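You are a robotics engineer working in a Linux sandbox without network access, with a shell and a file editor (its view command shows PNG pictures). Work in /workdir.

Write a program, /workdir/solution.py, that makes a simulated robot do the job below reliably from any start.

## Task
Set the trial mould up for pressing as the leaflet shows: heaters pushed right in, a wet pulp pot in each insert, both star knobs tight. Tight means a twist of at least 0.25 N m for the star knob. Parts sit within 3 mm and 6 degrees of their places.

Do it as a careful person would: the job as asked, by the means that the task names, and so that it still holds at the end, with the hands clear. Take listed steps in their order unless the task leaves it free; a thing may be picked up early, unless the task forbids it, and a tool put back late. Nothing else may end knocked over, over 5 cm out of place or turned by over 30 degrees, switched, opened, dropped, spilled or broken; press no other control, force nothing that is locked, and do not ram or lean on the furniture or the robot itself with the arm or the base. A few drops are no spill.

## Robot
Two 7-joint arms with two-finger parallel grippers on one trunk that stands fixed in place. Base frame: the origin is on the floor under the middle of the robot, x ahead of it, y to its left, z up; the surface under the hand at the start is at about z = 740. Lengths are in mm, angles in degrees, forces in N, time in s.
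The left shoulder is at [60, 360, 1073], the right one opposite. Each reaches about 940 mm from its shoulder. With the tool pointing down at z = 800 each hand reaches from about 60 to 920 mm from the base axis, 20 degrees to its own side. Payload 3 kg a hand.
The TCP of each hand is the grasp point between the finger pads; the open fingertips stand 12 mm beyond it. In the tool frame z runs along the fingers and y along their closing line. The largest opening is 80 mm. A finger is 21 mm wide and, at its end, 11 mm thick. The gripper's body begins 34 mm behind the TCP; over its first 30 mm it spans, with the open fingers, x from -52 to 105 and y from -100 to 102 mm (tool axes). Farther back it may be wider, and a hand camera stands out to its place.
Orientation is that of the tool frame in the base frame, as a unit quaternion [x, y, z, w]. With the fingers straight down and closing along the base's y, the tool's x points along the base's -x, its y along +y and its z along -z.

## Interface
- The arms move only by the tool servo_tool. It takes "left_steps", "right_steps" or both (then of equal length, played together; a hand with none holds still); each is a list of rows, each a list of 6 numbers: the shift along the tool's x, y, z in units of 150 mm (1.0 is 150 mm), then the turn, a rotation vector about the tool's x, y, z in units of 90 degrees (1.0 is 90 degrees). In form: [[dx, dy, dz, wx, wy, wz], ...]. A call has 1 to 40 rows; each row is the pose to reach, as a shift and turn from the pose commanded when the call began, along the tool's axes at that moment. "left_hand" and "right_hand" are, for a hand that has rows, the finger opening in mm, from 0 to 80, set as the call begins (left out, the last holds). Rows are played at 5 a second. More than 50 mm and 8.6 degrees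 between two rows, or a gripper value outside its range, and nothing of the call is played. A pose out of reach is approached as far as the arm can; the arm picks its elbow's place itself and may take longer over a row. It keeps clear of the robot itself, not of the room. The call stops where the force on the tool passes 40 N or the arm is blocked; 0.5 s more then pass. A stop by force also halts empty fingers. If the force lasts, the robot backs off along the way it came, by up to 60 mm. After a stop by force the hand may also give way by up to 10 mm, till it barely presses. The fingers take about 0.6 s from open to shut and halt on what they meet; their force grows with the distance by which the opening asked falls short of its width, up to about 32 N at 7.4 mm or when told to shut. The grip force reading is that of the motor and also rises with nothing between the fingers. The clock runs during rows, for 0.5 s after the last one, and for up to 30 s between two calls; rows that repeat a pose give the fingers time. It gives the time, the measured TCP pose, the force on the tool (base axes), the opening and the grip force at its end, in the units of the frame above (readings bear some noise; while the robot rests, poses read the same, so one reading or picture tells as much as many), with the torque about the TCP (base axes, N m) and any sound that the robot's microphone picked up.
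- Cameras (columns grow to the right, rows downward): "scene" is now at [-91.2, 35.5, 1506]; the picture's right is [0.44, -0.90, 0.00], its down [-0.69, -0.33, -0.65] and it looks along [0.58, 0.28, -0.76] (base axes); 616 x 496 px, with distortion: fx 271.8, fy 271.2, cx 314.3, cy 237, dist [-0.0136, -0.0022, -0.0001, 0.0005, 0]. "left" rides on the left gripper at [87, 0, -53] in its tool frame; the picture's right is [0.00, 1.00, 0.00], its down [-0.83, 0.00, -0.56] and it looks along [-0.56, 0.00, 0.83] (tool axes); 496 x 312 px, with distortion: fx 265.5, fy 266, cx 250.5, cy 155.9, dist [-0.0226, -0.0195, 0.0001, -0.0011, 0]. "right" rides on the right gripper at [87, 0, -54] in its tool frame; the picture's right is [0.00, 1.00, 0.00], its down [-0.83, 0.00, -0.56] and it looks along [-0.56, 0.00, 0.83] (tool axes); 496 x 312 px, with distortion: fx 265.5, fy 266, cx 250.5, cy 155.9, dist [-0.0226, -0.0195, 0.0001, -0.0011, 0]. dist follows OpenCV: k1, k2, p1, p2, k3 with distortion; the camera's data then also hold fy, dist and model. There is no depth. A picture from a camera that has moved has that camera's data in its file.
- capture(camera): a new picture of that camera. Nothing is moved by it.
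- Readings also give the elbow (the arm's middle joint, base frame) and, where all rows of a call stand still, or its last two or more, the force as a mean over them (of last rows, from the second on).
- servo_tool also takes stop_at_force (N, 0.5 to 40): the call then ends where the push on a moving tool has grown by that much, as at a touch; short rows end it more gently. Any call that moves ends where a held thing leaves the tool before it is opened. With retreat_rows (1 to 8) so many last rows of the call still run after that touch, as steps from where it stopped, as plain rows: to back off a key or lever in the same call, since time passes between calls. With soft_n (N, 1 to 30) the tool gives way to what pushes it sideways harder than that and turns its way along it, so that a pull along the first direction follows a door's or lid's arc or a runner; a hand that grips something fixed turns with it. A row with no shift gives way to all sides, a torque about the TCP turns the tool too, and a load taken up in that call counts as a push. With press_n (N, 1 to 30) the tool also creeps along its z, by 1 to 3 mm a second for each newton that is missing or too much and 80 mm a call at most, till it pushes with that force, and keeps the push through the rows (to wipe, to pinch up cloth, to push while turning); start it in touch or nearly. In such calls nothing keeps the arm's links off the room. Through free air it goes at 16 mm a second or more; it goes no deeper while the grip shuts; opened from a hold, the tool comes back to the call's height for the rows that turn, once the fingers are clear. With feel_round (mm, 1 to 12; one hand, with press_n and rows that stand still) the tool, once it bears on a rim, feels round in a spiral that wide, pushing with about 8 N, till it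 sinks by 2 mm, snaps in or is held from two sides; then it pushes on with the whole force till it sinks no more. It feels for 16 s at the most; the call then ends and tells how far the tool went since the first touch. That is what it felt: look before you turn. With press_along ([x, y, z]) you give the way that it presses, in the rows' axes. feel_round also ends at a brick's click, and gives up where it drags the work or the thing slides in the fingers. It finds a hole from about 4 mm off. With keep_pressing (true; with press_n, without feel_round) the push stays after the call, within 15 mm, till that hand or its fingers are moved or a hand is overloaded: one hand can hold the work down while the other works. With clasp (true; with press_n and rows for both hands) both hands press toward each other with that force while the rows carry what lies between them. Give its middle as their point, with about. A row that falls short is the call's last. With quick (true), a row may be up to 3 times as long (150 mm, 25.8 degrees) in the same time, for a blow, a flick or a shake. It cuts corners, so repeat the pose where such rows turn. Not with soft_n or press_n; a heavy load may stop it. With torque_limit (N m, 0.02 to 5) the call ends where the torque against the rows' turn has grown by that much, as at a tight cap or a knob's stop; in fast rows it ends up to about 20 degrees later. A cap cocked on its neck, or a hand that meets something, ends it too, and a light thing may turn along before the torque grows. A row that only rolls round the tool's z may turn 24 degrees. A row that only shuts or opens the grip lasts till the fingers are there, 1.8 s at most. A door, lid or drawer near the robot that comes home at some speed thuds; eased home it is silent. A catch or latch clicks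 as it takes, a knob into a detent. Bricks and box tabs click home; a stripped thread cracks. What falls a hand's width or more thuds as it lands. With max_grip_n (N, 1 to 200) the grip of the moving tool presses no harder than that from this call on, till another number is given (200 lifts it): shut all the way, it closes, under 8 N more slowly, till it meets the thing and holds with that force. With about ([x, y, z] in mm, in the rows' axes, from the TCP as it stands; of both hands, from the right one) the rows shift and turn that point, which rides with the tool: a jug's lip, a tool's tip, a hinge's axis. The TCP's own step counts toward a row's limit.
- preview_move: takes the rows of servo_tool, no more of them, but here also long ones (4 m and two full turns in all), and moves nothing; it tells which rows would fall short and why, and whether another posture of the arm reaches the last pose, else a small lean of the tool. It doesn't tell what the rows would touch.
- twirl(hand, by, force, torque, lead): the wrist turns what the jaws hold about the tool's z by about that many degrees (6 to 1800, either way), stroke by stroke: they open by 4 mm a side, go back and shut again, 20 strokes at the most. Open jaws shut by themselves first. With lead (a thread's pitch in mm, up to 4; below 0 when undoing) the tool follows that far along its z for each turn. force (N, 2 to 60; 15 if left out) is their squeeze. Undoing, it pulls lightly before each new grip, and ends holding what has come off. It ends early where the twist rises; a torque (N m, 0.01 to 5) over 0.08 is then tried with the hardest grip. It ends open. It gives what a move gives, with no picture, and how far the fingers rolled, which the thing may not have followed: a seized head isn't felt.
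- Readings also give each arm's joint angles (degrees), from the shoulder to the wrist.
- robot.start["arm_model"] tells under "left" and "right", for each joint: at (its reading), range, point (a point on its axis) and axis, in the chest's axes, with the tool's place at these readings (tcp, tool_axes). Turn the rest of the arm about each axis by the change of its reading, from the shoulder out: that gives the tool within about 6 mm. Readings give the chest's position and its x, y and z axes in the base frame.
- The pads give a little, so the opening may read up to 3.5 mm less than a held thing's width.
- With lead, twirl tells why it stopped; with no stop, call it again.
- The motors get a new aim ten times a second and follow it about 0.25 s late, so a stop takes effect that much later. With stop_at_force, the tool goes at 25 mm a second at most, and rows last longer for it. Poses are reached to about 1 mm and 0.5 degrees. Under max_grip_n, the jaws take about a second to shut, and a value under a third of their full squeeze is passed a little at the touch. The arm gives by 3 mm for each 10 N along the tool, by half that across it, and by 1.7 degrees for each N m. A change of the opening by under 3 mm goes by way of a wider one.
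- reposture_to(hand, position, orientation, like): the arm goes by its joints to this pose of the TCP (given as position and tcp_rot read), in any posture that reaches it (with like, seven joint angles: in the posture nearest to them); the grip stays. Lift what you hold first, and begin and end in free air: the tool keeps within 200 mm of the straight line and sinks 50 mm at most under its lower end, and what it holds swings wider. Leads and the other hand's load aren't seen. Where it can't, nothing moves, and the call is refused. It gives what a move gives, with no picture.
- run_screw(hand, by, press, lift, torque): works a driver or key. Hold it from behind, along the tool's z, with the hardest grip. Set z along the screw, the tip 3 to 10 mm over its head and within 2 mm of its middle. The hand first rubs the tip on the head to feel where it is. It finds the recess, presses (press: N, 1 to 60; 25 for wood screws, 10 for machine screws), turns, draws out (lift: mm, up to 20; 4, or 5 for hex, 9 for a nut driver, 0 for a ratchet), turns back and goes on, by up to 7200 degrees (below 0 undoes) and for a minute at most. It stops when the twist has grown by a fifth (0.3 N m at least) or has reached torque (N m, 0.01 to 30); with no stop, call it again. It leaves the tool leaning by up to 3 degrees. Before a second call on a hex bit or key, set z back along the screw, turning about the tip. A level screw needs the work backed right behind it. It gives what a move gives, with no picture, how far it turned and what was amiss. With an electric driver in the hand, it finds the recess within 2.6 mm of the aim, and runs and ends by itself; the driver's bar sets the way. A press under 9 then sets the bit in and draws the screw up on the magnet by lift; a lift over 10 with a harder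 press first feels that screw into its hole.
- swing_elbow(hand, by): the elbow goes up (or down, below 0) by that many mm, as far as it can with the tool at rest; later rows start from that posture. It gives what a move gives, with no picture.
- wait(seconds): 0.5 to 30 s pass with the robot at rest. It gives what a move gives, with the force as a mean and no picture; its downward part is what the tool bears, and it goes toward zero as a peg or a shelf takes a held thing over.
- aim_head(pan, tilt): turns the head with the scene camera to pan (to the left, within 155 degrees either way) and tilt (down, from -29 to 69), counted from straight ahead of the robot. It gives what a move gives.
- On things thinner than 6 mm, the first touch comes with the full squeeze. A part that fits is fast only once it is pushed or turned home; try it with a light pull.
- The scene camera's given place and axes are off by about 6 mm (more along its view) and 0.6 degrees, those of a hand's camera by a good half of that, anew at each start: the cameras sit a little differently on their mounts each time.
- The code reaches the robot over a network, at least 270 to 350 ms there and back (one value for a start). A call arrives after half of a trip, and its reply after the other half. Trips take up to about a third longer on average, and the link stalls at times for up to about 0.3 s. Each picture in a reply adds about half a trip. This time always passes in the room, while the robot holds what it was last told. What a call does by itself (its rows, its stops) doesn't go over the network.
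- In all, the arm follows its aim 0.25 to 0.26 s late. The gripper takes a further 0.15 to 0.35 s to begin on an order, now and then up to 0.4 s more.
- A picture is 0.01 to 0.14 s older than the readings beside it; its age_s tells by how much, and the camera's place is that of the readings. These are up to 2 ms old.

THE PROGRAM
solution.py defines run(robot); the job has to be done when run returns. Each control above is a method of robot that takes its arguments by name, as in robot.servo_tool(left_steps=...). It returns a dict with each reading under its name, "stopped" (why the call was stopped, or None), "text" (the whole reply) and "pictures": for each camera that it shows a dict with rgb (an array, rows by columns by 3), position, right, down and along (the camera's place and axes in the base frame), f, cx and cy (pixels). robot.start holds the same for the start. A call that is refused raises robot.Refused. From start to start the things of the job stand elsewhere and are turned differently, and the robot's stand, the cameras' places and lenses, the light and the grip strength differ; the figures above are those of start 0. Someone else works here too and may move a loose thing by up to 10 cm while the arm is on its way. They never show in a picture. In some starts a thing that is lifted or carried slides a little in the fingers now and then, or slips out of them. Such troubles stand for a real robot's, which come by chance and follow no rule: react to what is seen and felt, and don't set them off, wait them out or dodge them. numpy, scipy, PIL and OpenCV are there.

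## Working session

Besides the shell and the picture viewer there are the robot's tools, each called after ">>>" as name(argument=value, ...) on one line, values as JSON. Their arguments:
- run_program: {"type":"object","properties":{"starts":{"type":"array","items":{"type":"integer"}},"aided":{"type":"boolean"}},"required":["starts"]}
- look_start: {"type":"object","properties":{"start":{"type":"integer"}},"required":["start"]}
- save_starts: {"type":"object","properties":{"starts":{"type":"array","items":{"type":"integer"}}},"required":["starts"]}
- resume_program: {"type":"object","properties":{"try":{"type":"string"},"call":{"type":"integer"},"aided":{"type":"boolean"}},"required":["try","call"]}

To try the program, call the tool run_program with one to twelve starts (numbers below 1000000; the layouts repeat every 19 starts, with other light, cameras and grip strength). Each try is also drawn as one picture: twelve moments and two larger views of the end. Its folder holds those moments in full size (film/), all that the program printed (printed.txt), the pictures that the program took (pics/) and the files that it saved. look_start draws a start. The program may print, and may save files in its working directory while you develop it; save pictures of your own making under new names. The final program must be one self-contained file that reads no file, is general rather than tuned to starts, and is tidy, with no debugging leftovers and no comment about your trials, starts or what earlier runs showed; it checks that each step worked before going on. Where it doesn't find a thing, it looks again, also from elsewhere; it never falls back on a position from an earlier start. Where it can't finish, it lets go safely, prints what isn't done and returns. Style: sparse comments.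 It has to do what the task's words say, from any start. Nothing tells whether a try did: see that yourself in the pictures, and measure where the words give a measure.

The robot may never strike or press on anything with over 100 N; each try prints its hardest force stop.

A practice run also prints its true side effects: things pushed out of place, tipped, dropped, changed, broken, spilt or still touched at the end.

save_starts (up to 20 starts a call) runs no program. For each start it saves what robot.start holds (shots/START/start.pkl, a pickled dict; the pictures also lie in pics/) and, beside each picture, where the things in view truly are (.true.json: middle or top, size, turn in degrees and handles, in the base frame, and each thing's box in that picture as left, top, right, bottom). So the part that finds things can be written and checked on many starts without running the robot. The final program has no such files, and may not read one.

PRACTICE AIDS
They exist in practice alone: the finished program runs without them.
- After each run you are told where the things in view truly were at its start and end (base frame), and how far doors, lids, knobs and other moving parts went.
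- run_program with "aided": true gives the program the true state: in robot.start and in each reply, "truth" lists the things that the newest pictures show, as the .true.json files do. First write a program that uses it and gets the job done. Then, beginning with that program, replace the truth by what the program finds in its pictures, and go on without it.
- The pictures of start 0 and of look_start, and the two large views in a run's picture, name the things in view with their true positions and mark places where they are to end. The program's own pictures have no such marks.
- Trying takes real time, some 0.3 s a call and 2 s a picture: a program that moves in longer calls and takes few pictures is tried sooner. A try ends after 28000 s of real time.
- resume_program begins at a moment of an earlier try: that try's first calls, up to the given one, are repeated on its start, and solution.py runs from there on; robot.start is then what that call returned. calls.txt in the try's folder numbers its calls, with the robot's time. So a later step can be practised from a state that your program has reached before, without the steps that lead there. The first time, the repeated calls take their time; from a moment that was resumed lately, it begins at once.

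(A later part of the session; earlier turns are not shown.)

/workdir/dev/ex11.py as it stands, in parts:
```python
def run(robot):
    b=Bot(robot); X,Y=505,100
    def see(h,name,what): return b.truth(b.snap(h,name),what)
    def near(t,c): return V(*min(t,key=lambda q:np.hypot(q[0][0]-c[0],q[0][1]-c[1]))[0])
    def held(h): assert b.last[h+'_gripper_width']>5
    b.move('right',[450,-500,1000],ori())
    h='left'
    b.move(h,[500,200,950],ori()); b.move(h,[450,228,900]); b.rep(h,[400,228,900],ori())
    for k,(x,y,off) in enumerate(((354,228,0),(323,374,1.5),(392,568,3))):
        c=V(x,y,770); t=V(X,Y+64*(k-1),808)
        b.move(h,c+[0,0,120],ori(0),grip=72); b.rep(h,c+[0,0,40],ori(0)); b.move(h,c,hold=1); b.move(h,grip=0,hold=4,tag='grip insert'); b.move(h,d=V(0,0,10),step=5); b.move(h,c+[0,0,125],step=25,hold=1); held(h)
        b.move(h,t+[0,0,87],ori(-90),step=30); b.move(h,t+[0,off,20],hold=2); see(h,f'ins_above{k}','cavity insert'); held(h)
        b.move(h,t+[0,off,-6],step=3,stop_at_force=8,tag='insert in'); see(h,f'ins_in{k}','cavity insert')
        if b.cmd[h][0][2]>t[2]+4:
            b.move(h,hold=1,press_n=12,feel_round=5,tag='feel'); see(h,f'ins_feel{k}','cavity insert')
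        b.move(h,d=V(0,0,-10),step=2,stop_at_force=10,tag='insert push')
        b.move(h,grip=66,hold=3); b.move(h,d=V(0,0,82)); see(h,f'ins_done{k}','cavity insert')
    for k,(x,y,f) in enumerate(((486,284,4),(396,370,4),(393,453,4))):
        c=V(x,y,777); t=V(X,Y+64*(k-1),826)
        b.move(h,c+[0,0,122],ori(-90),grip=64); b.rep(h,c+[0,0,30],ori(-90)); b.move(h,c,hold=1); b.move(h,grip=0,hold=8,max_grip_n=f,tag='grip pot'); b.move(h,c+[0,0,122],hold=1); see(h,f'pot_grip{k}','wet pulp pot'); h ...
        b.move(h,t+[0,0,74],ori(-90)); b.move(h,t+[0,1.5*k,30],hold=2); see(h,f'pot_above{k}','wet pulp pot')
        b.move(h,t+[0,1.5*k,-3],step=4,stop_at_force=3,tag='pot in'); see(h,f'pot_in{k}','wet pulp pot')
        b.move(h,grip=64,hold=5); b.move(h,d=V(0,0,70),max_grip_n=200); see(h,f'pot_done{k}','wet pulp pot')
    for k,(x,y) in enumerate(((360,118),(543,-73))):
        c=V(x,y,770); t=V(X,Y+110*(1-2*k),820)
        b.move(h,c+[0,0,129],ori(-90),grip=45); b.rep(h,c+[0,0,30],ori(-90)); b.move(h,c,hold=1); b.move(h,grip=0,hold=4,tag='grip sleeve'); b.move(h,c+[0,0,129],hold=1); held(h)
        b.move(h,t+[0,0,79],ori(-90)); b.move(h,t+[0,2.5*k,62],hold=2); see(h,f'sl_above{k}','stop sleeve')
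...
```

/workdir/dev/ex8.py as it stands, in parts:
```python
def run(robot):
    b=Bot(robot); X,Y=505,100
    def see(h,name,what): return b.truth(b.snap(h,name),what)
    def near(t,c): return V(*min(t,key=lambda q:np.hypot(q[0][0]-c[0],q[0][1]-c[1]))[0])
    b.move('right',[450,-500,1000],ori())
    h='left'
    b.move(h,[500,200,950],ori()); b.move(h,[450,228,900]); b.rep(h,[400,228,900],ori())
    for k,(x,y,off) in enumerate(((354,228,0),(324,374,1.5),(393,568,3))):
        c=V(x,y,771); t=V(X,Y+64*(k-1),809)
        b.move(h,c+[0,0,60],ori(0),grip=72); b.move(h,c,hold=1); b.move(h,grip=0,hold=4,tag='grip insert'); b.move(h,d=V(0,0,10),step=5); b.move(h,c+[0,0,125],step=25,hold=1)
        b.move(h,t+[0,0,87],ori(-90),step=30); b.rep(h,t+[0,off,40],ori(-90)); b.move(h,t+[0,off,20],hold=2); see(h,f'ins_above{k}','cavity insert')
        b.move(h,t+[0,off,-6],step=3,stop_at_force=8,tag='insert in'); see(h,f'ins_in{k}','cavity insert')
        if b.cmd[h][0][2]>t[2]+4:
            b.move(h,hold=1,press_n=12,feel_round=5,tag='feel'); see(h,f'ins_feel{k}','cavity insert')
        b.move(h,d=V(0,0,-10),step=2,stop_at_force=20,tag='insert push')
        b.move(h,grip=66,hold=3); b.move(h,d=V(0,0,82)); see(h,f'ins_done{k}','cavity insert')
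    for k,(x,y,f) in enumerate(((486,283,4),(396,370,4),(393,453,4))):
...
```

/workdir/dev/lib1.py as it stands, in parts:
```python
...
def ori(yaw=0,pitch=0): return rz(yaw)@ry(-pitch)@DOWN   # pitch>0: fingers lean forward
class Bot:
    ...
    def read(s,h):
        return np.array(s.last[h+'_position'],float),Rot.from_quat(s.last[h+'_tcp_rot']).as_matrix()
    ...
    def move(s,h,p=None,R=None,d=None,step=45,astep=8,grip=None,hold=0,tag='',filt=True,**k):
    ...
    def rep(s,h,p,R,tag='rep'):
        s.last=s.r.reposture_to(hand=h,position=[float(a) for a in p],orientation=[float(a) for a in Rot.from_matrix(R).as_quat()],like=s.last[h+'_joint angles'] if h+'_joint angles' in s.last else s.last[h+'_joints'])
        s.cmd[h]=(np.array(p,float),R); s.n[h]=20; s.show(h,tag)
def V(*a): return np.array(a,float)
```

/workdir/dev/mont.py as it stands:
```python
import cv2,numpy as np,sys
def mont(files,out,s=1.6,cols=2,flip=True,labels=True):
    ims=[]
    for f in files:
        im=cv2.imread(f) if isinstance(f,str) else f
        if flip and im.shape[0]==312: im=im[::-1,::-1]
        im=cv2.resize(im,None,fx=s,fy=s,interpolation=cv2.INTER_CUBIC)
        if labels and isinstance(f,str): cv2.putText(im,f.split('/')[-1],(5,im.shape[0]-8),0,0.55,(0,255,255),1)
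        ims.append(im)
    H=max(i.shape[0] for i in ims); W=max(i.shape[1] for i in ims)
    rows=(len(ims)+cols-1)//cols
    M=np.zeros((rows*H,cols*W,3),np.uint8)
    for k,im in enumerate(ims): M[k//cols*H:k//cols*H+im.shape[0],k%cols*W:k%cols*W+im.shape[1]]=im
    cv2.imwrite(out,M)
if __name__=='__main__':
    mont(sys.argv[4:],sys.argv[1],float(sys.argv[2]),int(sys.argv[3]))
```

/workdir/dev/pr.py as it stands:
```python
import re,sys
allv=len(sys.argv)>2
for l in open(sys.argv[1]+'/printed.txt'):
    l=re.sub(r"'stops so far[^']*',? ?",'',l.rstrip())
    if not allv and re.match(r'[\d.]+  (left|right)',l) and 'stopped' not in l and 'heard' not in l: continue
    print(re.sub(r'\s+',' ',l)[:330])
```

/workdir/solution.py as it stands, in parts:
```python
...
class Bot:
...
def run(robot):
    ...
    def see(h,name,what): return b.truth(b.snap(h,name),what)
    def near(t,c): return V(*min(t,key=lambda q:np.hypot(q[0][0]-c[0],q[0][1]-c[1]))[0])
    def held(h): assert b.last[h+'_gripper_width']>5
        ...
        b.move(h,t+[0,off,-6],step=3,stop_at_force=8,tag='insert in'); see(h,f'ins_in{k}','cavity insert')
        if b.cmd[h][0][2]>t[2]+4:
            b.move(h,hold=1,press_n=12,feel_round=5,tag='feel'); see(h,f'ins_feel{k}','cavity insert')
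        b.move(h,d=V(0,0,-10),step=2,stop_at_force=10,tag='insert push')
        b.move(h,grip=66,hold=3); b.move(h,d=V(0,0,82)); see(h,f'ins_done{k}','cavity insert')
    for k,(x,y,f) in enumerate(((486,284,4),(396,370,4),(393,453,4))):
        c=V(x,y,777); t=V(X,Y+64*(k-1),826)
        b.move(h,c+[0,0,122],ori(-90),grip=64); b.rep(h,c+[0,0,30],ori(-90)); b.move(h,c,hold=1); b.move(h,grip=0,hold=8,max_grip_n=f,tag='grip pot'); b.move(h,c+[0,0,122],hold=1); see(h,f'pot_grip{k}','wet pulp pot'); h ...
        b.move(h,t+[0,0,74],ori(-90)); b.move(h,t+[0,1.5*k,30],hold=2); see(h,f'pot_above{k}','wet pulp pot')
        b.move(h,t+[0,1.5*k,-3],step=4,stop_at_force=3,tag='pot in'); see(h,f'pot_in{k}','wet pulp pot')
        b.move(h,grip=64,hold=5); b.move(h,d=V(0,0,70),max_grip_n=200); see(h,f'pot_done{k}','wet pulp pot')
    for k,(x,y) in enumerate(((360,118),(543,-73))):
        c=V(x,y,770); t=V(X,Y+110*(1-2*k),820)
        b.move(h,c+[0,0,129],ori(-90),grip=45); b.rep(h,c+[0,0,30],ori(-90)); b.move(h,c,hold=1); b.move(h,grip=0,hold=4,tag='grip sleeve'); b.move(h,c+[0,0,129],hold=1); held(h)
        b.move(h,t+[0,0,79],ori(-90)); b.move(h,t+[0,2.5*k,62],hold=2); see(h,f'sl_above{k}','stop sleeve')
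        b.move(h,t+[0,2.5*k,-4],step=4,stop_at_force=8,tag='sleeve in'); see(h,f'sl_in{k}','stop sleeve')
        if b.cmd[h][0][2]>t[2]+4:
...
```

>>> run_program(starts=[27], aided=true)

```text
start 27: the program crashed; ended at 157 s after 89 calls; force stops 1, the hardest at 45 N; side effects: none; picture: runs/013_start27/film.png
truly, at the start (base frame, mm): cartridge heater middle [395.0, -107.0, 764.0], turned -89.0 degrees; cavity insert middle [354.0, 228.0, 760.0], turned 20.0 degrees; wet pulp pot middle [486.0, 284.0, 756.0], turned 177.0 degrees; cartridge heater middle [396.0, -165.0, 764.0], turned -89.0 degrees; cavity insert middle [323.0, 374.0, 760.0], turned 86.0 degrees; wet pulp pot middle [396.0, 370.0, 756.0], turned -96.0 degrees; cartridge heater middle [397.0, -223.0, 764.0], turned -89.0 degrees; cavity insert middle [392.0, 568.0, 760.0], turned -122.0 degrees; wet pulp pot middle [393.0, 453.0, 756.0], turned -107.0 degrees; heat sensor middle [482.0, -229.0, 759.0], turned -40.0 degrees; punch plate middle [614.0, 397.0, 763.0], turned -70.0 degrees; stop sleeve middle [543.0, -73.0, 758.0], turned -59.0 degrees; stop sleeve middle [360.0, 118.0, 758.0], turned -41.0 degrees; star knob middle [533.0, -320.0, 749.0], turned -107.0 degrees; star knob middle [620.0, -208.0, 749.0], turned 94.0 degrees; mould base middle [505.0, 100.0, 794.0], turned -90.0 degrees
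truly, at the end (base frame, mm): cartridge heater middle [395.0, -107.0, 764.0], turned -89.0 degrees; cavity insert middle [506.0, 36.0, 800.0], turned -71.0 degrees; wet pulp pot middle [506.0, 35.0, 810.0], turned 177.0 degrees; cartridge heater middle [396.0, -165.0, 764.0], turned -89.0 degrees; cavity insert middle [400.0, 455.0, 792.0], turned -8.0 degrees; wet pulp pot middle [386.0, 371.0, 756.0], turned -106.0 degrees; cartridge heater middle [397.0, -223.0, 764.0], turned -89.0 degrees; cavity insert middle [505.0, 164.0, 800.0], turned 148.0 degrees; wet pulp pot middle [393.0, 453.0, 756.0], turned -108.0 degrees; heat sensor middle [482.0, -229.0, 759.0], turned -40.0 degrees; punch plate middle [614.0, 397.0, 763.0], turned -70.0 degrees; stop sleeve middle [543.0, -73.0, 758.0], turned -59.0 degrees; stop sleeve middle [360.0, 118.0, 758.0], turned -41.0 degrees; star knob middle [533.0, -320.0, 749.0], turned -107.0 degrees; star knob middle [620.0, -208.0, 749.0], turned 94.0 degrees; white plate rest middle [574.0, 413.0, 758.0], turned -91.0 degrees
8  0.3] [0.  0.  0.5] F [0.9, 0.0, 0.7] T [0.02, 0.0, 0.02] w 0.1 14.1 
   TRUE wet pulp pot [([506.0, 35.0, 810.0], 177.0, 0), ([386.0, 371.0, 756.0], -106.0, 0), ([393.0, 453.0, 756.0], -107.0, 0)]
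144.0  left cmd [505.4 101.3 823.1] d [-0.5 -3.2  0.4] [0.2 0.  0.2] F [-0.6, 0.1, -0.7] T [-0.01, -0.06, -0.05] w 14.5 0.1 
145.2  left cmd [505.4 101.3 893.1] d [ 2.  -1.6 -1.4] [ 0.1 -0.1  0.3] F [-0.6, 0.2, -4.4] T [-0.02, 0.0, -0.01] w 14.6 0.0 
   TRUE wet pulp pot [([506.0, 35.0, 810.0], 177.0, 0), ([386.0, 371.0, 756.0], -106.0, 0), ([393.0, 453.0, 756.0], -107.0, 0)]
148.4  left cmd [393. 453. 899.] d [-2.2 -4.2 -2.7] [-0.1  0.1  0.3] F [0.0, 0.0, -4.9] T [0.01, 0.0, -0.01] w 14.6 0.0 
151.6 rep left cmd [393. 453. 807.] d [5.1 3.  7.4] [ 0.2 -0.8 -0. ] F [2.9, 3.8, 22.0] T [0.42, 0.06, -0.17] w 14.5 0.1 
152.7  left cmd [393. 453. 777.] d [ 7.   2.7 37.1] [ 0.6 -0.9  0.2] F [-0.6, -0.2, 3.7] T [-0.01, 0.12, -0.01] w 14.2 0.0 ['stops so far: 1, the hardest at 45 N', 'stopped in row 2 (left hand): the force on the tool passed its limit at 45 N (the readings are from after the stop); the commanded pose is now the mea']
155.5 grip pot left cmd [400.  455.7 814.1] d [-1.2  1.  -1.3] [ 0.6 -1.  -0. ] F [0.2, -0.1, 0.9] T [0.04, 0.05, 0.02] w 0.0 17.3 ['stops so far: 1, the hardest at 45 N']
156.8  left cmd [393. 453. 899.] d [-2.5  0.6 -0.8] [ 0.6 -1.  -0. ] F [1.2, -0.2, -0.3] T [-0.01, -0.01, 0.03] w 0.0 18.1 ['stops so far: 1, the hardest at 45 N']
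   TRUE wet pulp pot [([506.0, 35.0, 810.0], 177.0, 0), ([386.0, 371.0, 756.0], -106.0, 0), ([393.0, 453.0, 756.0], -108.0, 0)]
Traceback (most recent call last):
  File "solution.py", line 70, in run
    b.move(h,c+[0,0,122],ori(-90),grip=64); b.rep(h,c+[0,0,30],ori(-90)); b.move(h,c,hold=1); b.move(h,grip=0,hold=8,max_grip_n=f,tag='grip pot'); b.move(h,c+[0,0,122],hold=1); see(h,f'pot_grip{k}','wet pulp pot'); held(h)
                                                                                                                                                                                                                       ~~~~^^^
  File "solution.py", line 55, in held
    def held(h): assert b.last[h+'_gripper_width']>5
                        ^^^^^^^^^^^^^^^^^^^^^^^^^^^^
AssertionError
```

```bash
cd /workdir; python3 dev/pr.py runs/013_start27 a | cut -c1-250 | sed -n '5,200p' | grep -v '^[0-9.]* rep' | head -110
```

```text
7.6 left cmd [354. 228. 890.] d [-0.1 -1. -0.3] [0.1 0. 0. ] F [0.6, 0.3, 0.7] T [0.0, 0.0, -0.02] w 71.9 0.1
10.3 left cmd [354. 228. 770.] d [-1.8 -0.3 0.7] [ 0.1 -0.1 0.1] F [-0.4, 1.3, -0.9] T [-0.06, -0.01, 0.01] w 71.9 0.0
12.7 grip insert left cmd [353.9 228. 770. ] d [-2. -0.1 0.7] [ 0.1 -0.1 0.1] F [0.5, -0.3, 1.3] T [0.02, 0.0, 0.01] w 51.9 29.3
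13.9 left cmd [353.9 228. 780. ] d [-0.6 -1.8 0.8] [ 0.1 -0.1 0.1] F [0.8, -0.9, -3.1] T [0.0, 0.0, 0.01] w 51.9 29.0
15.9 left cmd [354. 228. 895.] d [-1.2 2.2 0.8] [0.1 0. 0.1] F [0.0, -0.3, -4.5] T [0.0, 0.03, -0.01] w 51.9 28.6
19.1 left cmd [505. 36. 895.] d [-0.1 -1.1 -0.7] [-0.1 -0.2 0.2] F [-0.2, -0.2, -4.7] T [-0.01, -0.01, -0.01] w 51.9 28.2
20.7 left cmd [505. 36. 828.] d [-0.4 0.7 -0.6] [-0.1 -0.2 0.2] F [-0.5, -0.5, -5.4] T [-0.02, 0.02, -0.01] w 51.9 28.9
 TRUE cavity insert [([504.0, 35.0, 817.0], -70.0, 0), ([323.0, 374.0, 760.0], 86.0, 0), ([392.0, 568.0, 760.0], -122.0, 0)]
23.0 insert in left cmd [505. 36. 802.] d [ 0.7 0.2 18. ] [ 0. -0.2 -0.2] F [-0.7, 0.2, -5.0] T [0.02, -0.02, 0.01] w 51.9 28.6 ["stopped in row 5 (left hand): the force on the tool changed by as much as was asked; the commanded pose now lies on the 
 TRUE cavity insert [([505.0, 35.0, 810.0], -70.0, 1), ([323.0, 374.0, 760.0], 86.0, 0), ([392.0, 568.0, 760.0], -122.0, 0)]
27.1 feel left cmd [505.7 36.2 820. ] d [ 0.3 1.2 -10.1] [-0.1 -0.1 -0.2] F [-0.1, 1.2, -3.8] T [0.0, -0.01, 0.0] w 51.8 29.3 ['the left tool went since the first touch: [0.5, 0.6, -9.8]', 'stopped in row 2 (left hand): it sank and bears again, or is
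 TRUE cavity insert [([506.0, 36.0, 800.0], -71.0, 0), ([323.0, 374.0, 760.0], 86.0, 0), ([392.0, 568.0, 760.0], -122.0, 0)]
29.0 insert push left cmd [506. 37.4 799.9] d [-0.1 0.1 10. ] [-0.1 -0.1 -0.2] F [-0.3, -0.2, -2.7] T [-0.01, -0.05, 0.02] w 51.8 28.7 ["stopped in row 3 (left hand): the force on the tool changed by as much as was asked; the commanded pose now lies 
31.0 left cmd [505.9 37.5 809.9] d [ 0. -0.1 0. ] [-0.1 -0.1 -0.2] F [-0.5, -1.0, -0.3] T [0.01, 0.0, -0.01] w 65.6 0.0
32.2 left cmd [505.9 37.5 891.9] d [-0.6 0.9 0. ] [-0.1 -0.1 -0.2] F [-0.2, -0.2, 0.9] T [0.0, 0.02, -0.02] w 65.6 0.0
 TRUE cavity insert [([506.0, 36.0, 800.0], -71.0, 0), ([323.0, 374.0, 760.0], 86.0, 0), ([392.0, 568.0, 760.0], -122.0, 0)]
37.2 left cmd [323. 374. 890.] d [ 0.3 -0.1 1.8] [0. 0. 0.] F [0.3, -1.0, -0.2] T [0.02, 0.0, -0.03] w 71.6 0.2
40.1 left cmd [323. 374. 770.] d [ 1.4 0.1 -1.1] [ 0. 0. -0.1] F [-0.1, -0.5, 0.4] T [0.02, 0.0, -0.01] w 71.6 0.0
42.3 grip insert left cmd [323.1 374. 769.9] d [ 1.6 0.3 -0.7] [ 0. -0.1 -0.1] F [0.7, 0.4, -0.6] T [-0.01, -0.01, -0.02] w 51.6 29.2
43.5 left cmd [323.1 374. 779.9] d [0.5 0.3 0.4] [ 0. 0. -0.1] F [0.4, 0.5, -5.6] T [-0.01, 0.01, -0.04] w 51.6 29.1
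45.5 left cmd [323. 374. 895.] d [-1.1 -0.7 0.3] [ 0. 0. -0.1] F [0.3, 0.1, -5.1] T [0.0, 0.01, 0.0] w 51.6 28.3
48.7 left cmd [505. 100. 895.] d [-1.3 0.5 -1.4] [ 0. 0. -0.2] F [-0.3, -0.6, -5.1] T [0.04, -0.05, 0.01] w 51.6 28.6
50.3 left cmd [505. 101.5 828. ] d [ 2.3 1. -0.2] [ 0. 0. -0.] F [0.5, -0.4, -4.5] T [0.02, 0.01, 0.03] w 51.6 28.2
 TRUE cavity insert [([506.0, 36.0, 800.0], -71.0, 0), ([507.0, 103.0, 817.0], -4.0, 0), ([392.0, 568.0, 760.0], -122.0, 0)]
52.6 insert in left cmd [505. 101.5 802. ] d [ 0.4 -1.9 17.6] [ 0. 0. -0.] F [0.2, -1.4, -3.3] T [-0.02, 0.04, -0.01] w 51.7 28.5 ["stopped in row 5 (left hand): the force on the tool changed by as much as was asked; the commanded pose now lies on th
 TRUE cavity insert [([506.0, 36.0, 800.0], -71.0, 0), ([506.0, 101.0, 810.0], -5.0, 2), ([392.0, 568.0, 760.0], -122.0, 0)]
56.4 feel left cmd [505.4 99.6 819.6] d [ -0.5 0.7 -10.1] [-0.1 -0.1 0.6] F [-1.6, -0.6, -3.1] T [0.0, -0.06, -0.02] w 51.4 28.0 ['the left tool went since the first touch: [-0.5, -0.7, -10.0]', 'stopped in row 2 (left hand): it sank and bears again,
 TRUE cavity insert [([506.0, 36.0, 800.0], -71.0, 0), ([505.0, 100.0, 800.0], -6.0, 0), ([392.0, 568.0, 760.0], -122.0, 0)]
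58.4 insert push left cmd [504.9 100.3 799.5] d [ 0.2 0.1 10. ] [-0.2 -0. 0.6] F [-0.1, 0.9, -3.3] T [0.01, -0.03, 0.0] w 51.4 29.4 ["stopped in row 4 (left hand): the force on the tool changed by as much as was asked; the commanded pose now lies on 
60.4 left cmd [505.1 100.4 809.5] d [ 0. -0.1 0. ] [-0.2 -0. 0.6] F [0.2, -0.7, 0.1] T [-0.04, 0.0, 0.02] w 65.6 0.1
61.6 left cmd [505.1 100.4 891.5] d [-1. -0.2 -1.5] [-0.2 -0. 0.6] F [-0.2, 0.1, 0.0] T [0.0, 0.03, 0.0] w 65.6 0.1
 TRUE cavity insert [([506.0, 36.0, 800.0], -71.0, 0), ([505.0, 100.0, 800.0], -6.0, 0), ([392.0, 568.0, 760.0], -122.0, 0)]
65.3 left cmd [392. 568. 890.] d [-5.6 0.5 0.7] [-0.6 0. 0.8] F [0.2, 0.8, 0.0] T [0.04, 0.01, 0.0] w 71.6 0.0
68.0 left cmd [392. 568. 770.] d [-1.4 -0.7 -0.9] [0.2 0. 0. ] F [0.1, 0.2, 0.5] T [0.0, 0.04, 0.01] w 71.6 0.0
70.2 grip insert left cmd [391.9 568. 770. ] d [-1.3 -0.7 -0.9] [0.1 0. 0. ] F [-0.1, -0.9, 0.5] T [0.06, 0.05, 0.03] w 51.1 29.1
71.4 left cmd [391.9 568. 780. ] d [ 0.1 -1.2 0.1] [ 0. 0. -0.1] F [1.3, 0.3, -5.5] T [-0.01, -0.01, -0.01] w 51.1 29.0
73.4 left cmd [392. 568. 895.] d [ 0.6 0. -0.9] [0. 0. 0.] F [0.5, 1.2, -4.8] T [0.0, 0.01, 0.0] w 51.1 28.9
77.2 left cmd [505. 164. 895.] d [ 0.1 -0.7 2.7] [-0.1 0.1 -0. ] F [0.6, -0.6, -4.9] T [-0.04, 0.02, -0.01] w 51.1 28.5
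78.8 left cmd [505. 167. 828.] d [ 0.6 -2.7 0.8] [0. 0. 0.2] F [0.2, -0.1, -5.4] T [-0.02, 0.02, 0.03] w 51.1 29.0
 TRUE cavity insert [([506.0, 36.0, 800.0], -71.0, 0), ([505.0, 100.0, 800.0], -6.0, 0), ([506.0, 163.0, 818.0], 148.0, 0)]
81.0 insert in left cmd [505. 167. 802.] d [ 1.1 -1.7 17.5] [0. 0. 0.2] F [-0.3, 0.0, -5.6] T [-0.01, 0.02, 0.02] w 51.1 28.6 ["stopped in row 5 (left hand): the force on the tool changed by as much as was asked; the commanded pose now lies on the ro
 TRUE cavity insert [([506.0, 36.0, 800.0], -71.0, 0), ([505.0, 100.0, 800.0], -6.0, 0), ([505.0, 164.0, 810.0], 148.0, 0)]
88.0 feel left cmd [506.1 165.3 819.5] d [ -1.4 0.5 -10.4] [-0.2 -0. 1.8] F [0.0, -1.0, -4.4] T [-0.02, 0.02, 0.01] w 51.0 28.9 ['the left tool went since the first touch: [-0.6, -0.9, 0.1]', 'stopped in row 2 (left hand): it sank and bears again, or
 TRUE cavity insert [([506.0, 36.0, 800.0], -71.0, 0), ([505.0, 100.0, 800.0], -6.0, 0), ([505.0, 164.0, 800.0], 148.0, 0)]
90.0 insert push left cmd [504.7 165.8 799.1] d [0.2 0. 9.8] [-0.2 -0. 1.8] F [-0.7, 0.2, -2.5] T [-0.02, -0.02, 0.0] w 51.0 29.0 ["stopped in row 3 (left hand): the force on the tool changed by as much as was asked; the commanded pose now lies on th
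91.8 left cmd [504.9 165.8 808.9] d [0. 0. 0.] [-0.2 -0. 1.8] F [-0.9, 0.1, -0.4] T [0.02, 0.0, -0.04] w 65.8 0.0
93.0 left cmd [504.9 165.8 890.9] d [-1.5 -0.5 -0.5] [-0.2 -0.1 1.8] F [0.2, -0.7, 0.8] T [-0.02, 0.0, 0.02] w 65.8 0.1
 TRUE cavity insert [([506.0, 36.0, 800.0], -71.0, 0), ([505.0, 100.0, 800.0], -6.0, 0), ([505.0, 164.0, 800.0], 148.0, 0)]
95.4 left cmd [486. 284. 899.] d [-3.5 -3.1 -0.2] [ 0.1 -0.1 1.9] F [-0.2, 0.2, 0.0] T [0.03, 0.04, -0.05] w 63.9 0.0
98.2 left cmd [486. 284. 777.] d [-0.1 0.1 0.4] [0.2 0.3 0.1] F [-0.1, 0.2, 0.6] T [0.01, 0.0, 0.01] w 63.9 0.1
103.6 grip pot left cmd [486. 284. 777.] d [-0.2 0.3 0.6] [-0.2 0.2 0.2] F [0.4, 0.4, 0.0] T [0.02, 0.01, 0.01] w 47.5 3.3
105.2 left cmd [486. 284. 899.] d [ 0.6 -0.6 0.9] [-0.2 0.2 0.2] F [0.9, 0.2, -0.7] T [0.02, -0.02, 0.01] w 47.5 3.5
 TRUE wet pulp pot [([487.0, 284.0, 878.0], 177.0, 1), ([396.0, 370.0, 756.0], -96.0, 0), ([393.0, 453.0, 756.0], -107.0, 0)]
107.7 left cmd [505. 36. 900.] d [ 0.2 -0.5 -0.1] [-0.2 0.2 0.2] F [-0.5, 0.0, 0.0] T [-0.02, -0.01, 0.02] w 47.5 3.0
109.1 left cmd [505. 36. 856.] d [ 0.5 2.1 -1.2] [-0.2 0.2 0.2] F [0.3, 0.6, 0.4] T [0.0, -0.01, 0.0] w 47.5 3.9
 TRUE wet pulp pot [([505.0, 39.0, 835.0], 177.0, 1), ([396.0, 370.0, 756.0], -96.0, 0), ([393.0, 453.0, 756.0], -107.0, 0)]
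112.1 pot in left cmd [505. 36. 823.] d [0.3 1.4 9.3] [-0.2 0.2 0.2] F [0.1, 0.7, 1.3] T [-0.01, -0.03, 0.05] w 47.5 3.3 ["stopped in row 9 (left hand): the force on the tool changed by as much as was asked; the commanded pose now lies on the row's l
 TRUE wet pulp pot [([505.0, 37.0, 811.0], 177.0, 1), ([396.0, 370.0, 756.0], -96.0, 0), ([393.0, 453.0, 756.0], -107.0, 0)]
114.7 left cmd [505.3 37.4 832.3] d [ 0.2 -1.7 -0.1] [-0.2 0.2 0.2] F [-0.1, -0.1, 0.1] T [-0.01, -0.01, 0.0] w 63.8 0.0
115.9 left cmd [505.3 37.4 902.3] d [-0.7 0.1 -0.9] [-0.2 0.1 0.2] F [-0.1, 0.8, 0.2] T [-0.01, 0.03, 0.0] w 63.8 0.1
 TRUE wet pulp pot [([506.0, 35.0, 810.0], 177.0, 0), ([396.0, 370.0, 756.0], -96.0, 0), ([393.0, 453.0, 756.0], -107.0, 0)]
118.8 left cmd [396. 370. 899.] d [-0.7 -2.2 -0.4] [-0.2 -0. -0.1] F [0.5, -0.7, -0.6] T [-0.02, 0.0, 0.0] w 63.8 0.0
122.0 left cmd [396. 370. 777.] d [-0.5 -2.1 -1.5] [-0. 0.2 -0. ] F [-0.5, 1.1, 0.1] T [0.01, -0.03, -0.02] w 63.8 0.0
127.2 grip pot left cmd [396. 369.9 776.9] d [-0.3 -2.2 -1.2] [-0. 0.2 -0. ] F [0.6, 0.4, -0.5] T [0.02, 0.0, 0.02] w 47.4 3.3
129.5 left cmd [396. 370. 899.] d [ 1.7 -0.2 -2. ] [0. 0. 0.2] F [-0.2, 0.2, 0.0] T [0.03, 0.01, 0.01] w 40.1 0.1 ['stopped in row 4 (left hand): the held thing left the tool; the commanded pose is now the measured one']
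 TRUE wet pulp pot [([506.0, 35.0, 810.0], 177.0, 0), ([386.0, 371.0, 756.0], -106.0, 0), ([393.0, 453.0, 756.0], -107.0, 0)]
132.3 left cmd [505. 100. 900.] d [0.5 2.1 0.8] [0.1 0.1 0.5] F [-0.8, -0.5, 0.0] T [0.02, -0.01, -0.02] w 0.1 15.0
133.7 left cmd [505. 101.5 856. ] d [0.9 1.5 0.6] [0. 0. 0.5] F [0.2, 0.1, 0.1] T [0.0, -0.04, -0.01] w 0.1 14.4
 TRUE wet pulp pot [([506.0, 35.0, 810.0], 177.0, 0), ([386.0, 371.0, 756.0], -106.0, 0), ([393.0, 453.0, 756.0], -107.0, 0)]
136.7 pot in left cmd [505. 101.5 823. ] d [ 1.6 -0.8 0.3] [0. 0. 0.5] F [0.9, 0.0, 0.7] T [0.02, 0.0, 0.02] w 0.1 14.1
 TRUE wet pulp pot [([506.0, 35.0, 810.0], 177.0, 0), ([386.0, 371.0, 756.0], -106.0, 0), ([393.0, 453.0, 756.0], -107.0, 0)]
144.0 left cmd [505.4 101.3 823.1] d [-0.5 -3.2 0.4] [0.2 0. 0.2] F [-0.6, 0.1, -0.7] T [-0.01, -0.06, -0.05] w 14.5 0.1
145.2 left cmd [505.4 101.3 893.1] d [ 2. -1.6 -1.4] [ 0.1 -0.1 0.3] F [-0.6, 0.2, -4.4] T [-0.02, 0.0, -0.01] w 14.6 0.0
 TRUE wet pulp pot [([506.0, 35.0, 810.0], 177.0, 0), ([386.0, 371.0, 756.0], -106.0, 0), ([393.0, 453.0, 756.0], -107.0, 0)]
148.4 left cmd [393. 453. 899.] d [-2.2 -4.2 -2.7] [-0.1 0.1 0.3] F [0.0, 0.0, -4.9] T [0.01, 0.0, -0.01] w 14.6 0.0
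152.7 left cmd [393. 453. 777.] d [ 7. 2.7 37.1] [ 0.6 -0.9 0.2] F [-0.6, -0.2, 3.7] T [-0.01, 0.12, -0.01] w 14.2 0.0 ['stopped in row 2 (left hand): the force on the tool passed its limit at 45 N (the readings are from after the stop); the commande
155.5 grip pot left cmd [400. 455.7 814.1] d [-1.2 1. -1.3] [ 0.6 -1. -0. ] F [0.2, -0.1, 0.9] T [0.04, 0.05, 0.02] w 0.0 17.3 []
156.8 left cmd [393. 453. 899.] d [-2.5 0.6 -0.8] [ 0.6 -1. -0. ] F [1.2, -0.2, -0.3] T [-0.01, -0.01, 0.03] w 0.0 18.1 []
 TRUE wet pulp pot [([506.0, 35.0, 810.0], 177.0, 0), ([386.0, 371.0, 756.0], -106.0, 0), ([393.0, 453.0, 756.0], -108.0, 0)]
Traceback (most recent call last):
 File "solution.py", line 70, in run
 b.move(h,c+[0,0,122],ori(-90),grip=64); b.rep(h,c+[0,0,30],ori(-90)); b.move(h,c,hold=1); b.move(h,grip=0,hold=8,max_grip_n=f,tag='grip pot'); b.move(h,c+[0,0,122],hold=1); see(h,f'pot_grip{k}','wet pulp pot'); held(h)
 ~~~~^^^
 File "solution.py", line 55, in held
 def held(h): assert b.last[h+'_gripper_width']>5
 ^^^^^^^^^^^^^^^^^^^^^^^^^^^^
AssertionError
```

```bash
cd /workdir; sed -n '54,60p' runs/013_start27/calls.txt | cut -c1-150; python3 - <<'E'
s=open('dev/ex11.py').read()
a=s.index("    b.move('right',[450,-500,1000]"); c=s.index("    for k,(x,y,f) in enumerate")
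s=s[:a]+"    h='left'\n"+s[c:]
s=s.replace("((486,284,4),(396,370,4),(393,453,4))","((486,284,8),(396,370,8),(393,453,12))").replace("c=V(x,y,777)","c=V(x,y,771)").replace("hold=8,max_grip_n=f","hold=5,max_grip_n=f")
open('dev/ex12.py','w').write(s)
E
cat dev/lib1.py dev/ex12.py > solution.py
```

```text
54 93.0 s servo_tool
55 93.3 s capture
56 95.4 s servo_tool
57 97.0 s reposture_to
58 98.2 s servo_tool
59 103.6 s servo_tool
60 105.2 s servo_tool
```

>>> resume_program(try="runs/013_start27", call=54, aided=true)

```text
start 27: the program crashed; ended at 153 s after 34 calls; force stops 2, the hardest at 42 N; side effects: none; picture: runs/014_start27/film.png
truly, at the start (base frame, mm): cartridge heater middle [395.0, -107.0, 764.0], turned -89.0 degrees; cavity insert middle [354.0, 228.0, 760.0], turned 20.0 degrees; wet pulp pot middle [486.0, 284.0, 756.0], turned 177.0 degrees; cartridge heater middle [396.0, -165.0, 764.0], turned -89.0 degrees; cavity insert middle [323.0, 374.0, 760.0], turned 86.0 degrees; wet pulp pot middle [396.0, 370.0, 756.0], turned -96.0 degrees; cartridge heater middle [397.0, -223.0, 764.0], turned -89.0 degrees; cavity insert middle [392.0, 568.0, 760.0], turned -122.0 degrees; wet pulp pot middle [393.0, 453.0, 756.0], turned -107.0 degrees; heat sensor middle [482.0, -229.0, 759.0], turned -40.0 degrees; punch plate middle [614.0, 397.0, 763.0], turned -70.0 degrees; stop sleeve middle [543.0, -73.0, 758.0], turned -59.0 degrees; stop sleeve middle [360.0, 118.0, 758.0], turned -41.0 degrees; star knob middle [533.0, -320.0, 749.0], turned -107.0 degrees; star knob middle [620.0, -208.0, 749.0], turned 94.0 degrees; mould base middle [505.0, 100.0, 794.0], turned -90.0 degrees
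truly, at the end (base frame, mm): cartridge heater middle [395.0, -107.0, 764.0], turned -89.0 degrees; cavity insert middle [506.0, 36.0, 800.0], turned -71.0 degrees; wet pulp pot middle [505.0, 36.0, 810.0], turned 177.0 degrees; cartridge heater middle [396.0, -165.0, 764.0], turned -89.0 degrees; cavity insert middle [400.0, 455.0, 792.0], turned -11.0 degrees; wet pulp pot middle [404.0, 370.0, 756.0], turned -113.0 degrees; cartridge heater middle [397.0, -223.0, 764.0], turned -89.0 degrees; cavity insert middle [505.0, 164.0, 800.0], turned 149.0 degrees; wet pulp pot middle [393.0, 454.0, 756.0], turned -108.0 degrees; heat sensor middle [482.0, -229.0, 759.0], turned -40.0 degrees; punch plate middle [614.0, 397.0, 763.0], turned -70.0 degrees; stop sleeve middle [543.0, -73.0, 758.0], turned -59.0 degrees; stop sleeve middle [360.0, 118.0, 758.0], turned -41.0 degrees; star knob middle [533.0, -320.0, 749.0], turned -107.0 degrees; star knob middle [620.0, -208.0, 749.0], turned 94.0 degrees; white plate rest middle [574.0, 413.0, 758.0], turned -91.0 degrees
0)]
140.6  left cmd [505.4 101.3 823.2] d [ 1.  -0.6  0.3] [-0.1 -0.1  0.3] F [-3.4, -0.1, 0.4] T [0.05, -0.03, -0.04] w 14.3 0.1 
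141.8  left cmd [505.4 101.3 893.2] d [ 1.5 -0.8 -3.4] [-0.2 -0.2  0.3] F [0.6, -1.0, -4.9] T [-0.01, 0.03, 0.02] w 14.4 0.1 
   TRUE wet pulp pot [([505.0, 36.0, 810.0], 177.0, 0), ([404.0, 370.0, 756.0], -113.0, 0), ([393.0, 453.0, 756.0], -107.0, 0)]
145.0  left cmd [393. 453. 893.] d [ 0.3 -2.3 -2.3] [-0.2 -0.2 -0. ] F [0.0, 0.3, -4.0] T [0.01, 0.01, -0.01] w 14.4 0.1 
147.6 rep left cmd [393. 453. 801.] d [ 7.1  0.8 12.9] [ 0.  -0.5  0.3] F [0.7, -0.7, -1.7] T [0.0, -0.07, -0.02] w 13.4 0.0 ['stops so far: 1, the hardest at 40 N', 'stopped (left hand): the force on the tool passed its limit at 40 N (the readings are from after the stop); the commanded pose is now the measured one']
148.7  left cmd [393. 453. 771.] d [10.1  1.1 42.9] [ 0.3 -0.8  0.2] F [-1.3, -0.1, 2.9] T [0.0, -0.04, 0.0] w 11.6 0.1 ['stops so far: 2, the hardest at 42 N', 'stopped in row 2 (left hand): the force on the tool passed its limit at 42 N (the readings are from after the stop); the commanded pose is now the mea']
151.1 grip pot left cmd [403.1 454.1 813.9] d [-0.2  0.4 -1. ] [ 0.2 -0.9  0.2] F [-0.7, 1.0, -0.5] T [0.03, 0.01, 0.02] w 0.3 0.1 ['stops so far: 2, the hardest at 42 N']
152.5  left cmd [393. 453. 893.] d [-2.4  2.9 -1.4] [ 0.2 -0.9  0.2] F [-1.4, -0.6, 0.3] T [0.01, 0.03, -0.01] w 0.3 0.1 ['stops so far: 2, the hardest at 42 N']
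   TRUE wet pulp pot [([505.0, 36.0, 810.0], 177.0, 0), ([404.0, 370.0, 756.0], -113.0, 0), ([393.0, 454.0, 756.0], -108.0, 0)]
Traceback (most recent call last):
  File "solution.py", line 59, in run
    b.move(h,c+[0,0,122],ori(-90),grip=64); b.rep(h,c+[0,0,30],ori(-90)); b.move(h,c,hold=1); b.move(h,grip=0,hold=5,max_grip_n=f,tag='grip pot'); b.move(h,c+[0,0,122],hold=1); see(h,f'pot_grip{k}','wet pulp pot'); held(h)
                                                                                                                                                                                                                       ~~~~^^^
  File "solution.py", line 55, in held
    def held(h): assert b.last[h+'_gripper_width']>5
                        ^^^^^^^^^^^^^^^^^^^^^^^^^^^^
AssertionError
```

```bash
cd /workdir; python3 dev/pr.py runs/014_start27 a | cut -c1-250 | head -30; python3 dev/mont.py tmp/a.png 1.4 2 runs/014_start27/pot_grip0.png runs/014_start27/pot_in0.png runs/014_start27/pot_done0.png runs/014_start27/pot_grip1.png
```

```text
96.0 left cmd [486. 284. 893.] d [ 2.7 -0.9 0.5] [ 0. 0. -0.] F [0.1, 0.3, 0.3] T [-0.02, 0.01, 0.0] w 64.0 0.0
97.5 rep left cmd [486. 284. 801.] d [ 0.3 1.1 -0.6] [ 0. 0. -0.] F [0.5, -0.4, 0.4] T [0.04, 0.03, 0.01] w 64.0 0.1
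98.7 left cmd [486. 284. 771.] d [ 0.6 -0.5 -0.5] [ 0.1 0.1 -0. ] F [-0.5, -0.5, 0.1] T [0.0, -0.02, -0.01] w 64.0 0.1
102.1 grip pot left cmd [486. 284. 771.] d [ 0.8 -0.2 -0.5] [ 0.1 0.1 -0. ] F [-0.7, -0.4, 0.5] T [-0.03, 0.0, 0.04] w 47.4 9.1
103.7 left cmd [486. 284. 893.] d [ 1.2 -1.1 -0.9] [ 0.1 0.1 -0. ] F [0.3, 0.6, -0.7] T [-0.02, 0.03, -0.04] w 47.4 8.7
 TRUE wet pulp pot [([487.0, 283.0, 878.0], 177.0, 0), ([396.0, 370.0, 756.0], -96.0, 0), ([393.0, 453.0, 756.0], -107.0, 0)]
106.2 left cmd [505. 36. 900.] d [ 0. 0.3 -0.4] [ 0.1 -0.1 -0. ] F [0.5, 0.3, 0.2] T [-0.02, 0.03, -0.01] w 47.4 9.0
107.6 left cmd [505. 36. 856.] d [-0.1 3. -0.8] [-0.1 -0.1 -0. ] F [-0.7, 0.2, -0.8] T [0.06, -0.01, -0.02] w 47.4 8.8
 TRUE wet pulp pot [([505.0, 39.0, 841.0], 177.0, 0), ([396.0, 370.0, 756.0], -96.0, 0), ([393.0, 453.0, 756.0], -107.0, 0)]
110.6 pot in left cmd [505. 36. 823.] d [-0.9 -0.9 9. ] [ 0.1 0.1 -0. ] F [-0.3, 0.5, 1.4] T [0.01, 0.02, -0.04] w 47.4 9.0 ["stopped in row 9 (left hand): the force on the tool changed by as much as was asked; the commanded pose now lies on the row'
 TRUE wet pulp pot [([504.0, 36.0, 817.0], 177.0, 0), ([396.0, 370.0, 756.0], -96.0, 0), ([393.0, 453.0, 756.0], -107.0, 0)]
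113.3 left cmd [504.1 35.1 832. ] d [ 0. -0.1 0. ] [ 0.1 0.1 -0. ] F [-0.3, -1.4, 0.4] T [-0.01, -0.01, -0.02] w 63.6 0.1
114.5 left cmd [504.1 35.1 902. ] d [ 0.2 2.3 -0.9] [-0.1 -0.1 -0. ] F [0.1, 0.2, -0.5] T [0.01, 0.04, -0.02] w 63.6 0.0
 TRUE wet pulp pot [([505.0, 36.0, 810.0], 177.0, 0), ([396.0, 370.0, 756.0], -96.0, 0), ([393.0, 453.0, 756.0], -107.0, 0)]
117.5 left cmd [396. 370. 893.] d [-0.9 -1.3 -1.7] [-0.1 -0.1 -0. ] F [-0.4, -0.9, -1.4] T [0.01, -0.01, 0.01] w 63.6 0.1
119.5 rep left cmd [396. 370. 801.] d [-0.8 -0.2 0.3] [-0.2 0.2 -0. ] F [0.8, 0.3, -0.2] T [0.01, -0.01, 0.0] w 63.6 0.1
120.7 left cmd [396. 370. 771.] d [-0.8 0. -0.8] [-0.2 -0. -0. ] F [-0.1, -0.1, -0.7] T [0.04, -0.02, 0.01] w 63.6 0.0
123.9 grip pot left cmd [396. 370. 771.] d [-0.8 0. -0.7] [-0.2 -0. -0. ] F [0.1, 0.1, -0.5] T [0.02, -0.01, -0.01] w 47.1 5.3
126.1 left cmd [396. 370. 893.] d [ 1.3 -0.5 -1.3] [-0.1 -0.1 -0. ] F [-0.4, 0.0, -0.1] T [0.02, 0.02, 0.0] w 33.8 0.0 ['stopped in row 4 (left hand): the held thing left the tool; the commanded pose is now the measured one']
 TRUE wet pulp pot [([505.0, 36.0, 810.0], 177.0, 0), ([404.0, 370.0, 756.0], -113.0, 0), ([393.0, 453.0, 756.0], -107.0, 0)]
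128.8 left cmd [505. 100. 900.] d [-2.3 0.8 0.8] [ 0. -0.2 0.3] F [0.2, 0.0, 0.3] T [-0.04, 0.03, 0.01] w 0.0 22.7
130.2 left cmd [505. 101.5 856. ] d [1.4 1.2 1.6] [-0.2 -0.4 0.2] F [-0.1, 0.5, -0.6] T [0.02, -0.02, -0.04] w 0.0 22.2
 TRUE wet pulp pot [([505.0, 36.0, 810.0], 177.0, 0), ([404.0, 370.0, 756.0], -113.0, 0), ([393.0, 453.0, 756.0], -107.0, 0)]
133.4 pot in left cmd [505. 101.5 823. ] d [ 1.7 -0.8 0.8] [-0.2 -0.4 0.2] F [-0.5, -0.5, -0.1] T [-0.02, 0.0, 0.02] w 0.0 22.9
 TRUE wet pulp pot [([505.0, 36.0, 810.0], 177.0, 0), ([404.0, 370.0, 756.0], -113.0, 0), ([393.0, 453.0, 756.0], -107.0, 0)]
140.6 left cmd [505.4 101.3 823.2] d [ 1. -0.6 0.3] [-0.1 -0.1 0.3] F [-3.4, -0.1, 0.4] T [0.05, -0.03, -0.04] w 14.3 0.1
141.8 left cmd [505.4 101.3 893.2] d [ 1.5 -0.8 -3.4] [-0.2 -0.2 0.3] F [0.6, -1.0, -4.9] T [-0.01, 0.03, 0.02] w 14.4 0.1
 TRUE wet pulp pot [([505.0, 36.0, 810.0], 177.0, 0), ([404.0, 370.0, 756.0], -113.0, 0), ([393.0, 453.0, 756.0], -107.0, 0)]
145.0 left cmd [393. 453. 893.] d [ 0.3 -2.3 -2.3] [-0.2 -0.2 -0. ] F [0.0, 0.3, -4.0] T [0.01, 0.01, -0.01] w 14.4 0.1
147.6 rep left cmd [393. 453. 801.] d [ 7.1 0.8 12.9] [ 0. -0.5 0.3] F [0.7, -0.7, -1.7] T [0.0, -0.07, -0.02] w 13.4 0.0 ['stopped (left hand): the force on the tool passed its limit at 40 N (the readings are from after the stop); the commanded pose
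```

View /workdir/tmp/a.png

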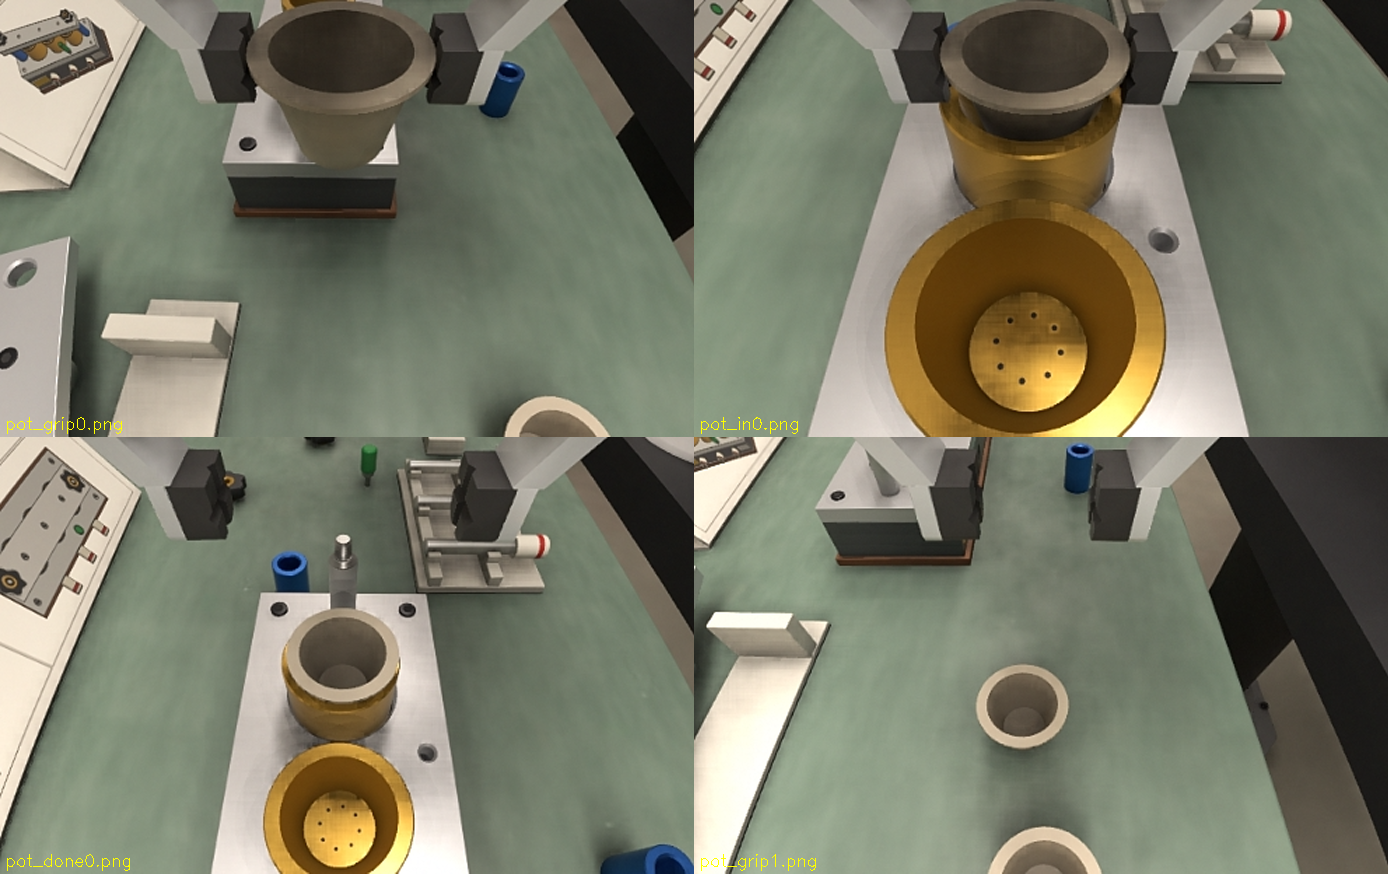

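```bash
cd /workdir; ls -la --time-style=full-iso runs/011_start8 runs/011_start27 | grep -E 'solution|printed|a0.png'; python3 - <<'E'
s=open('dev/ex12.py').read()
old=s[s.index("        b.move(h,c+[0,0,122],ori(-90),grip=64)"):s.index("        b.move(h,t+[0,0,74]")]
new='''        for tr in range(3):
            b.move(h,c+[0,0,122],ori(-90),grip=64); b.rep(h,c+[0,0,30],ori(-90)); b.move(h,c,hold=1); b.move(h,grip=0,hold=5,max_grip_n=f,tag='grip pot'); b.move(h,c+[0,0,122],step=20,hold=1); q=see(h,f'pot_grip{k}','wet pulp pot')
            if b.last[h+'_gripper_force']>2 and b.last[h+'_gripper_width']>44: break
            c[:2]=near(q,c)[:2]
        held(h)
'''
s=s.replace(old,new)
open('dev/ex12.py','w').write(s)
E
cat dev/lib1.py dev/ex12.py > solution.py
```

```text
-rw-r--r--  1 agent agent  160493 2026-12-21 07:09:38.257906077 +0000 a0.png
-rw-r--r--  1 agent agent    4995 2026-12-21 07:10:20.548254287 +0000 printed.txt
-rw-r--r--  1 agent agent    4784 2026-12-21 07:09:12.875407929 +0000 solution.py
-rw-r--r--  1 agent agent  157552 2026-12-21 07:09:42.920563992 +0000 a0.png
-rw-r--r--  1 agent agent    5052 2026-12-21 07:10:28.827452264 +0000 printed.txt
-rw-r--r--  1 agent agent    4784 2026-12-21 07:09:15.397986273 +0000 solution.py
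```

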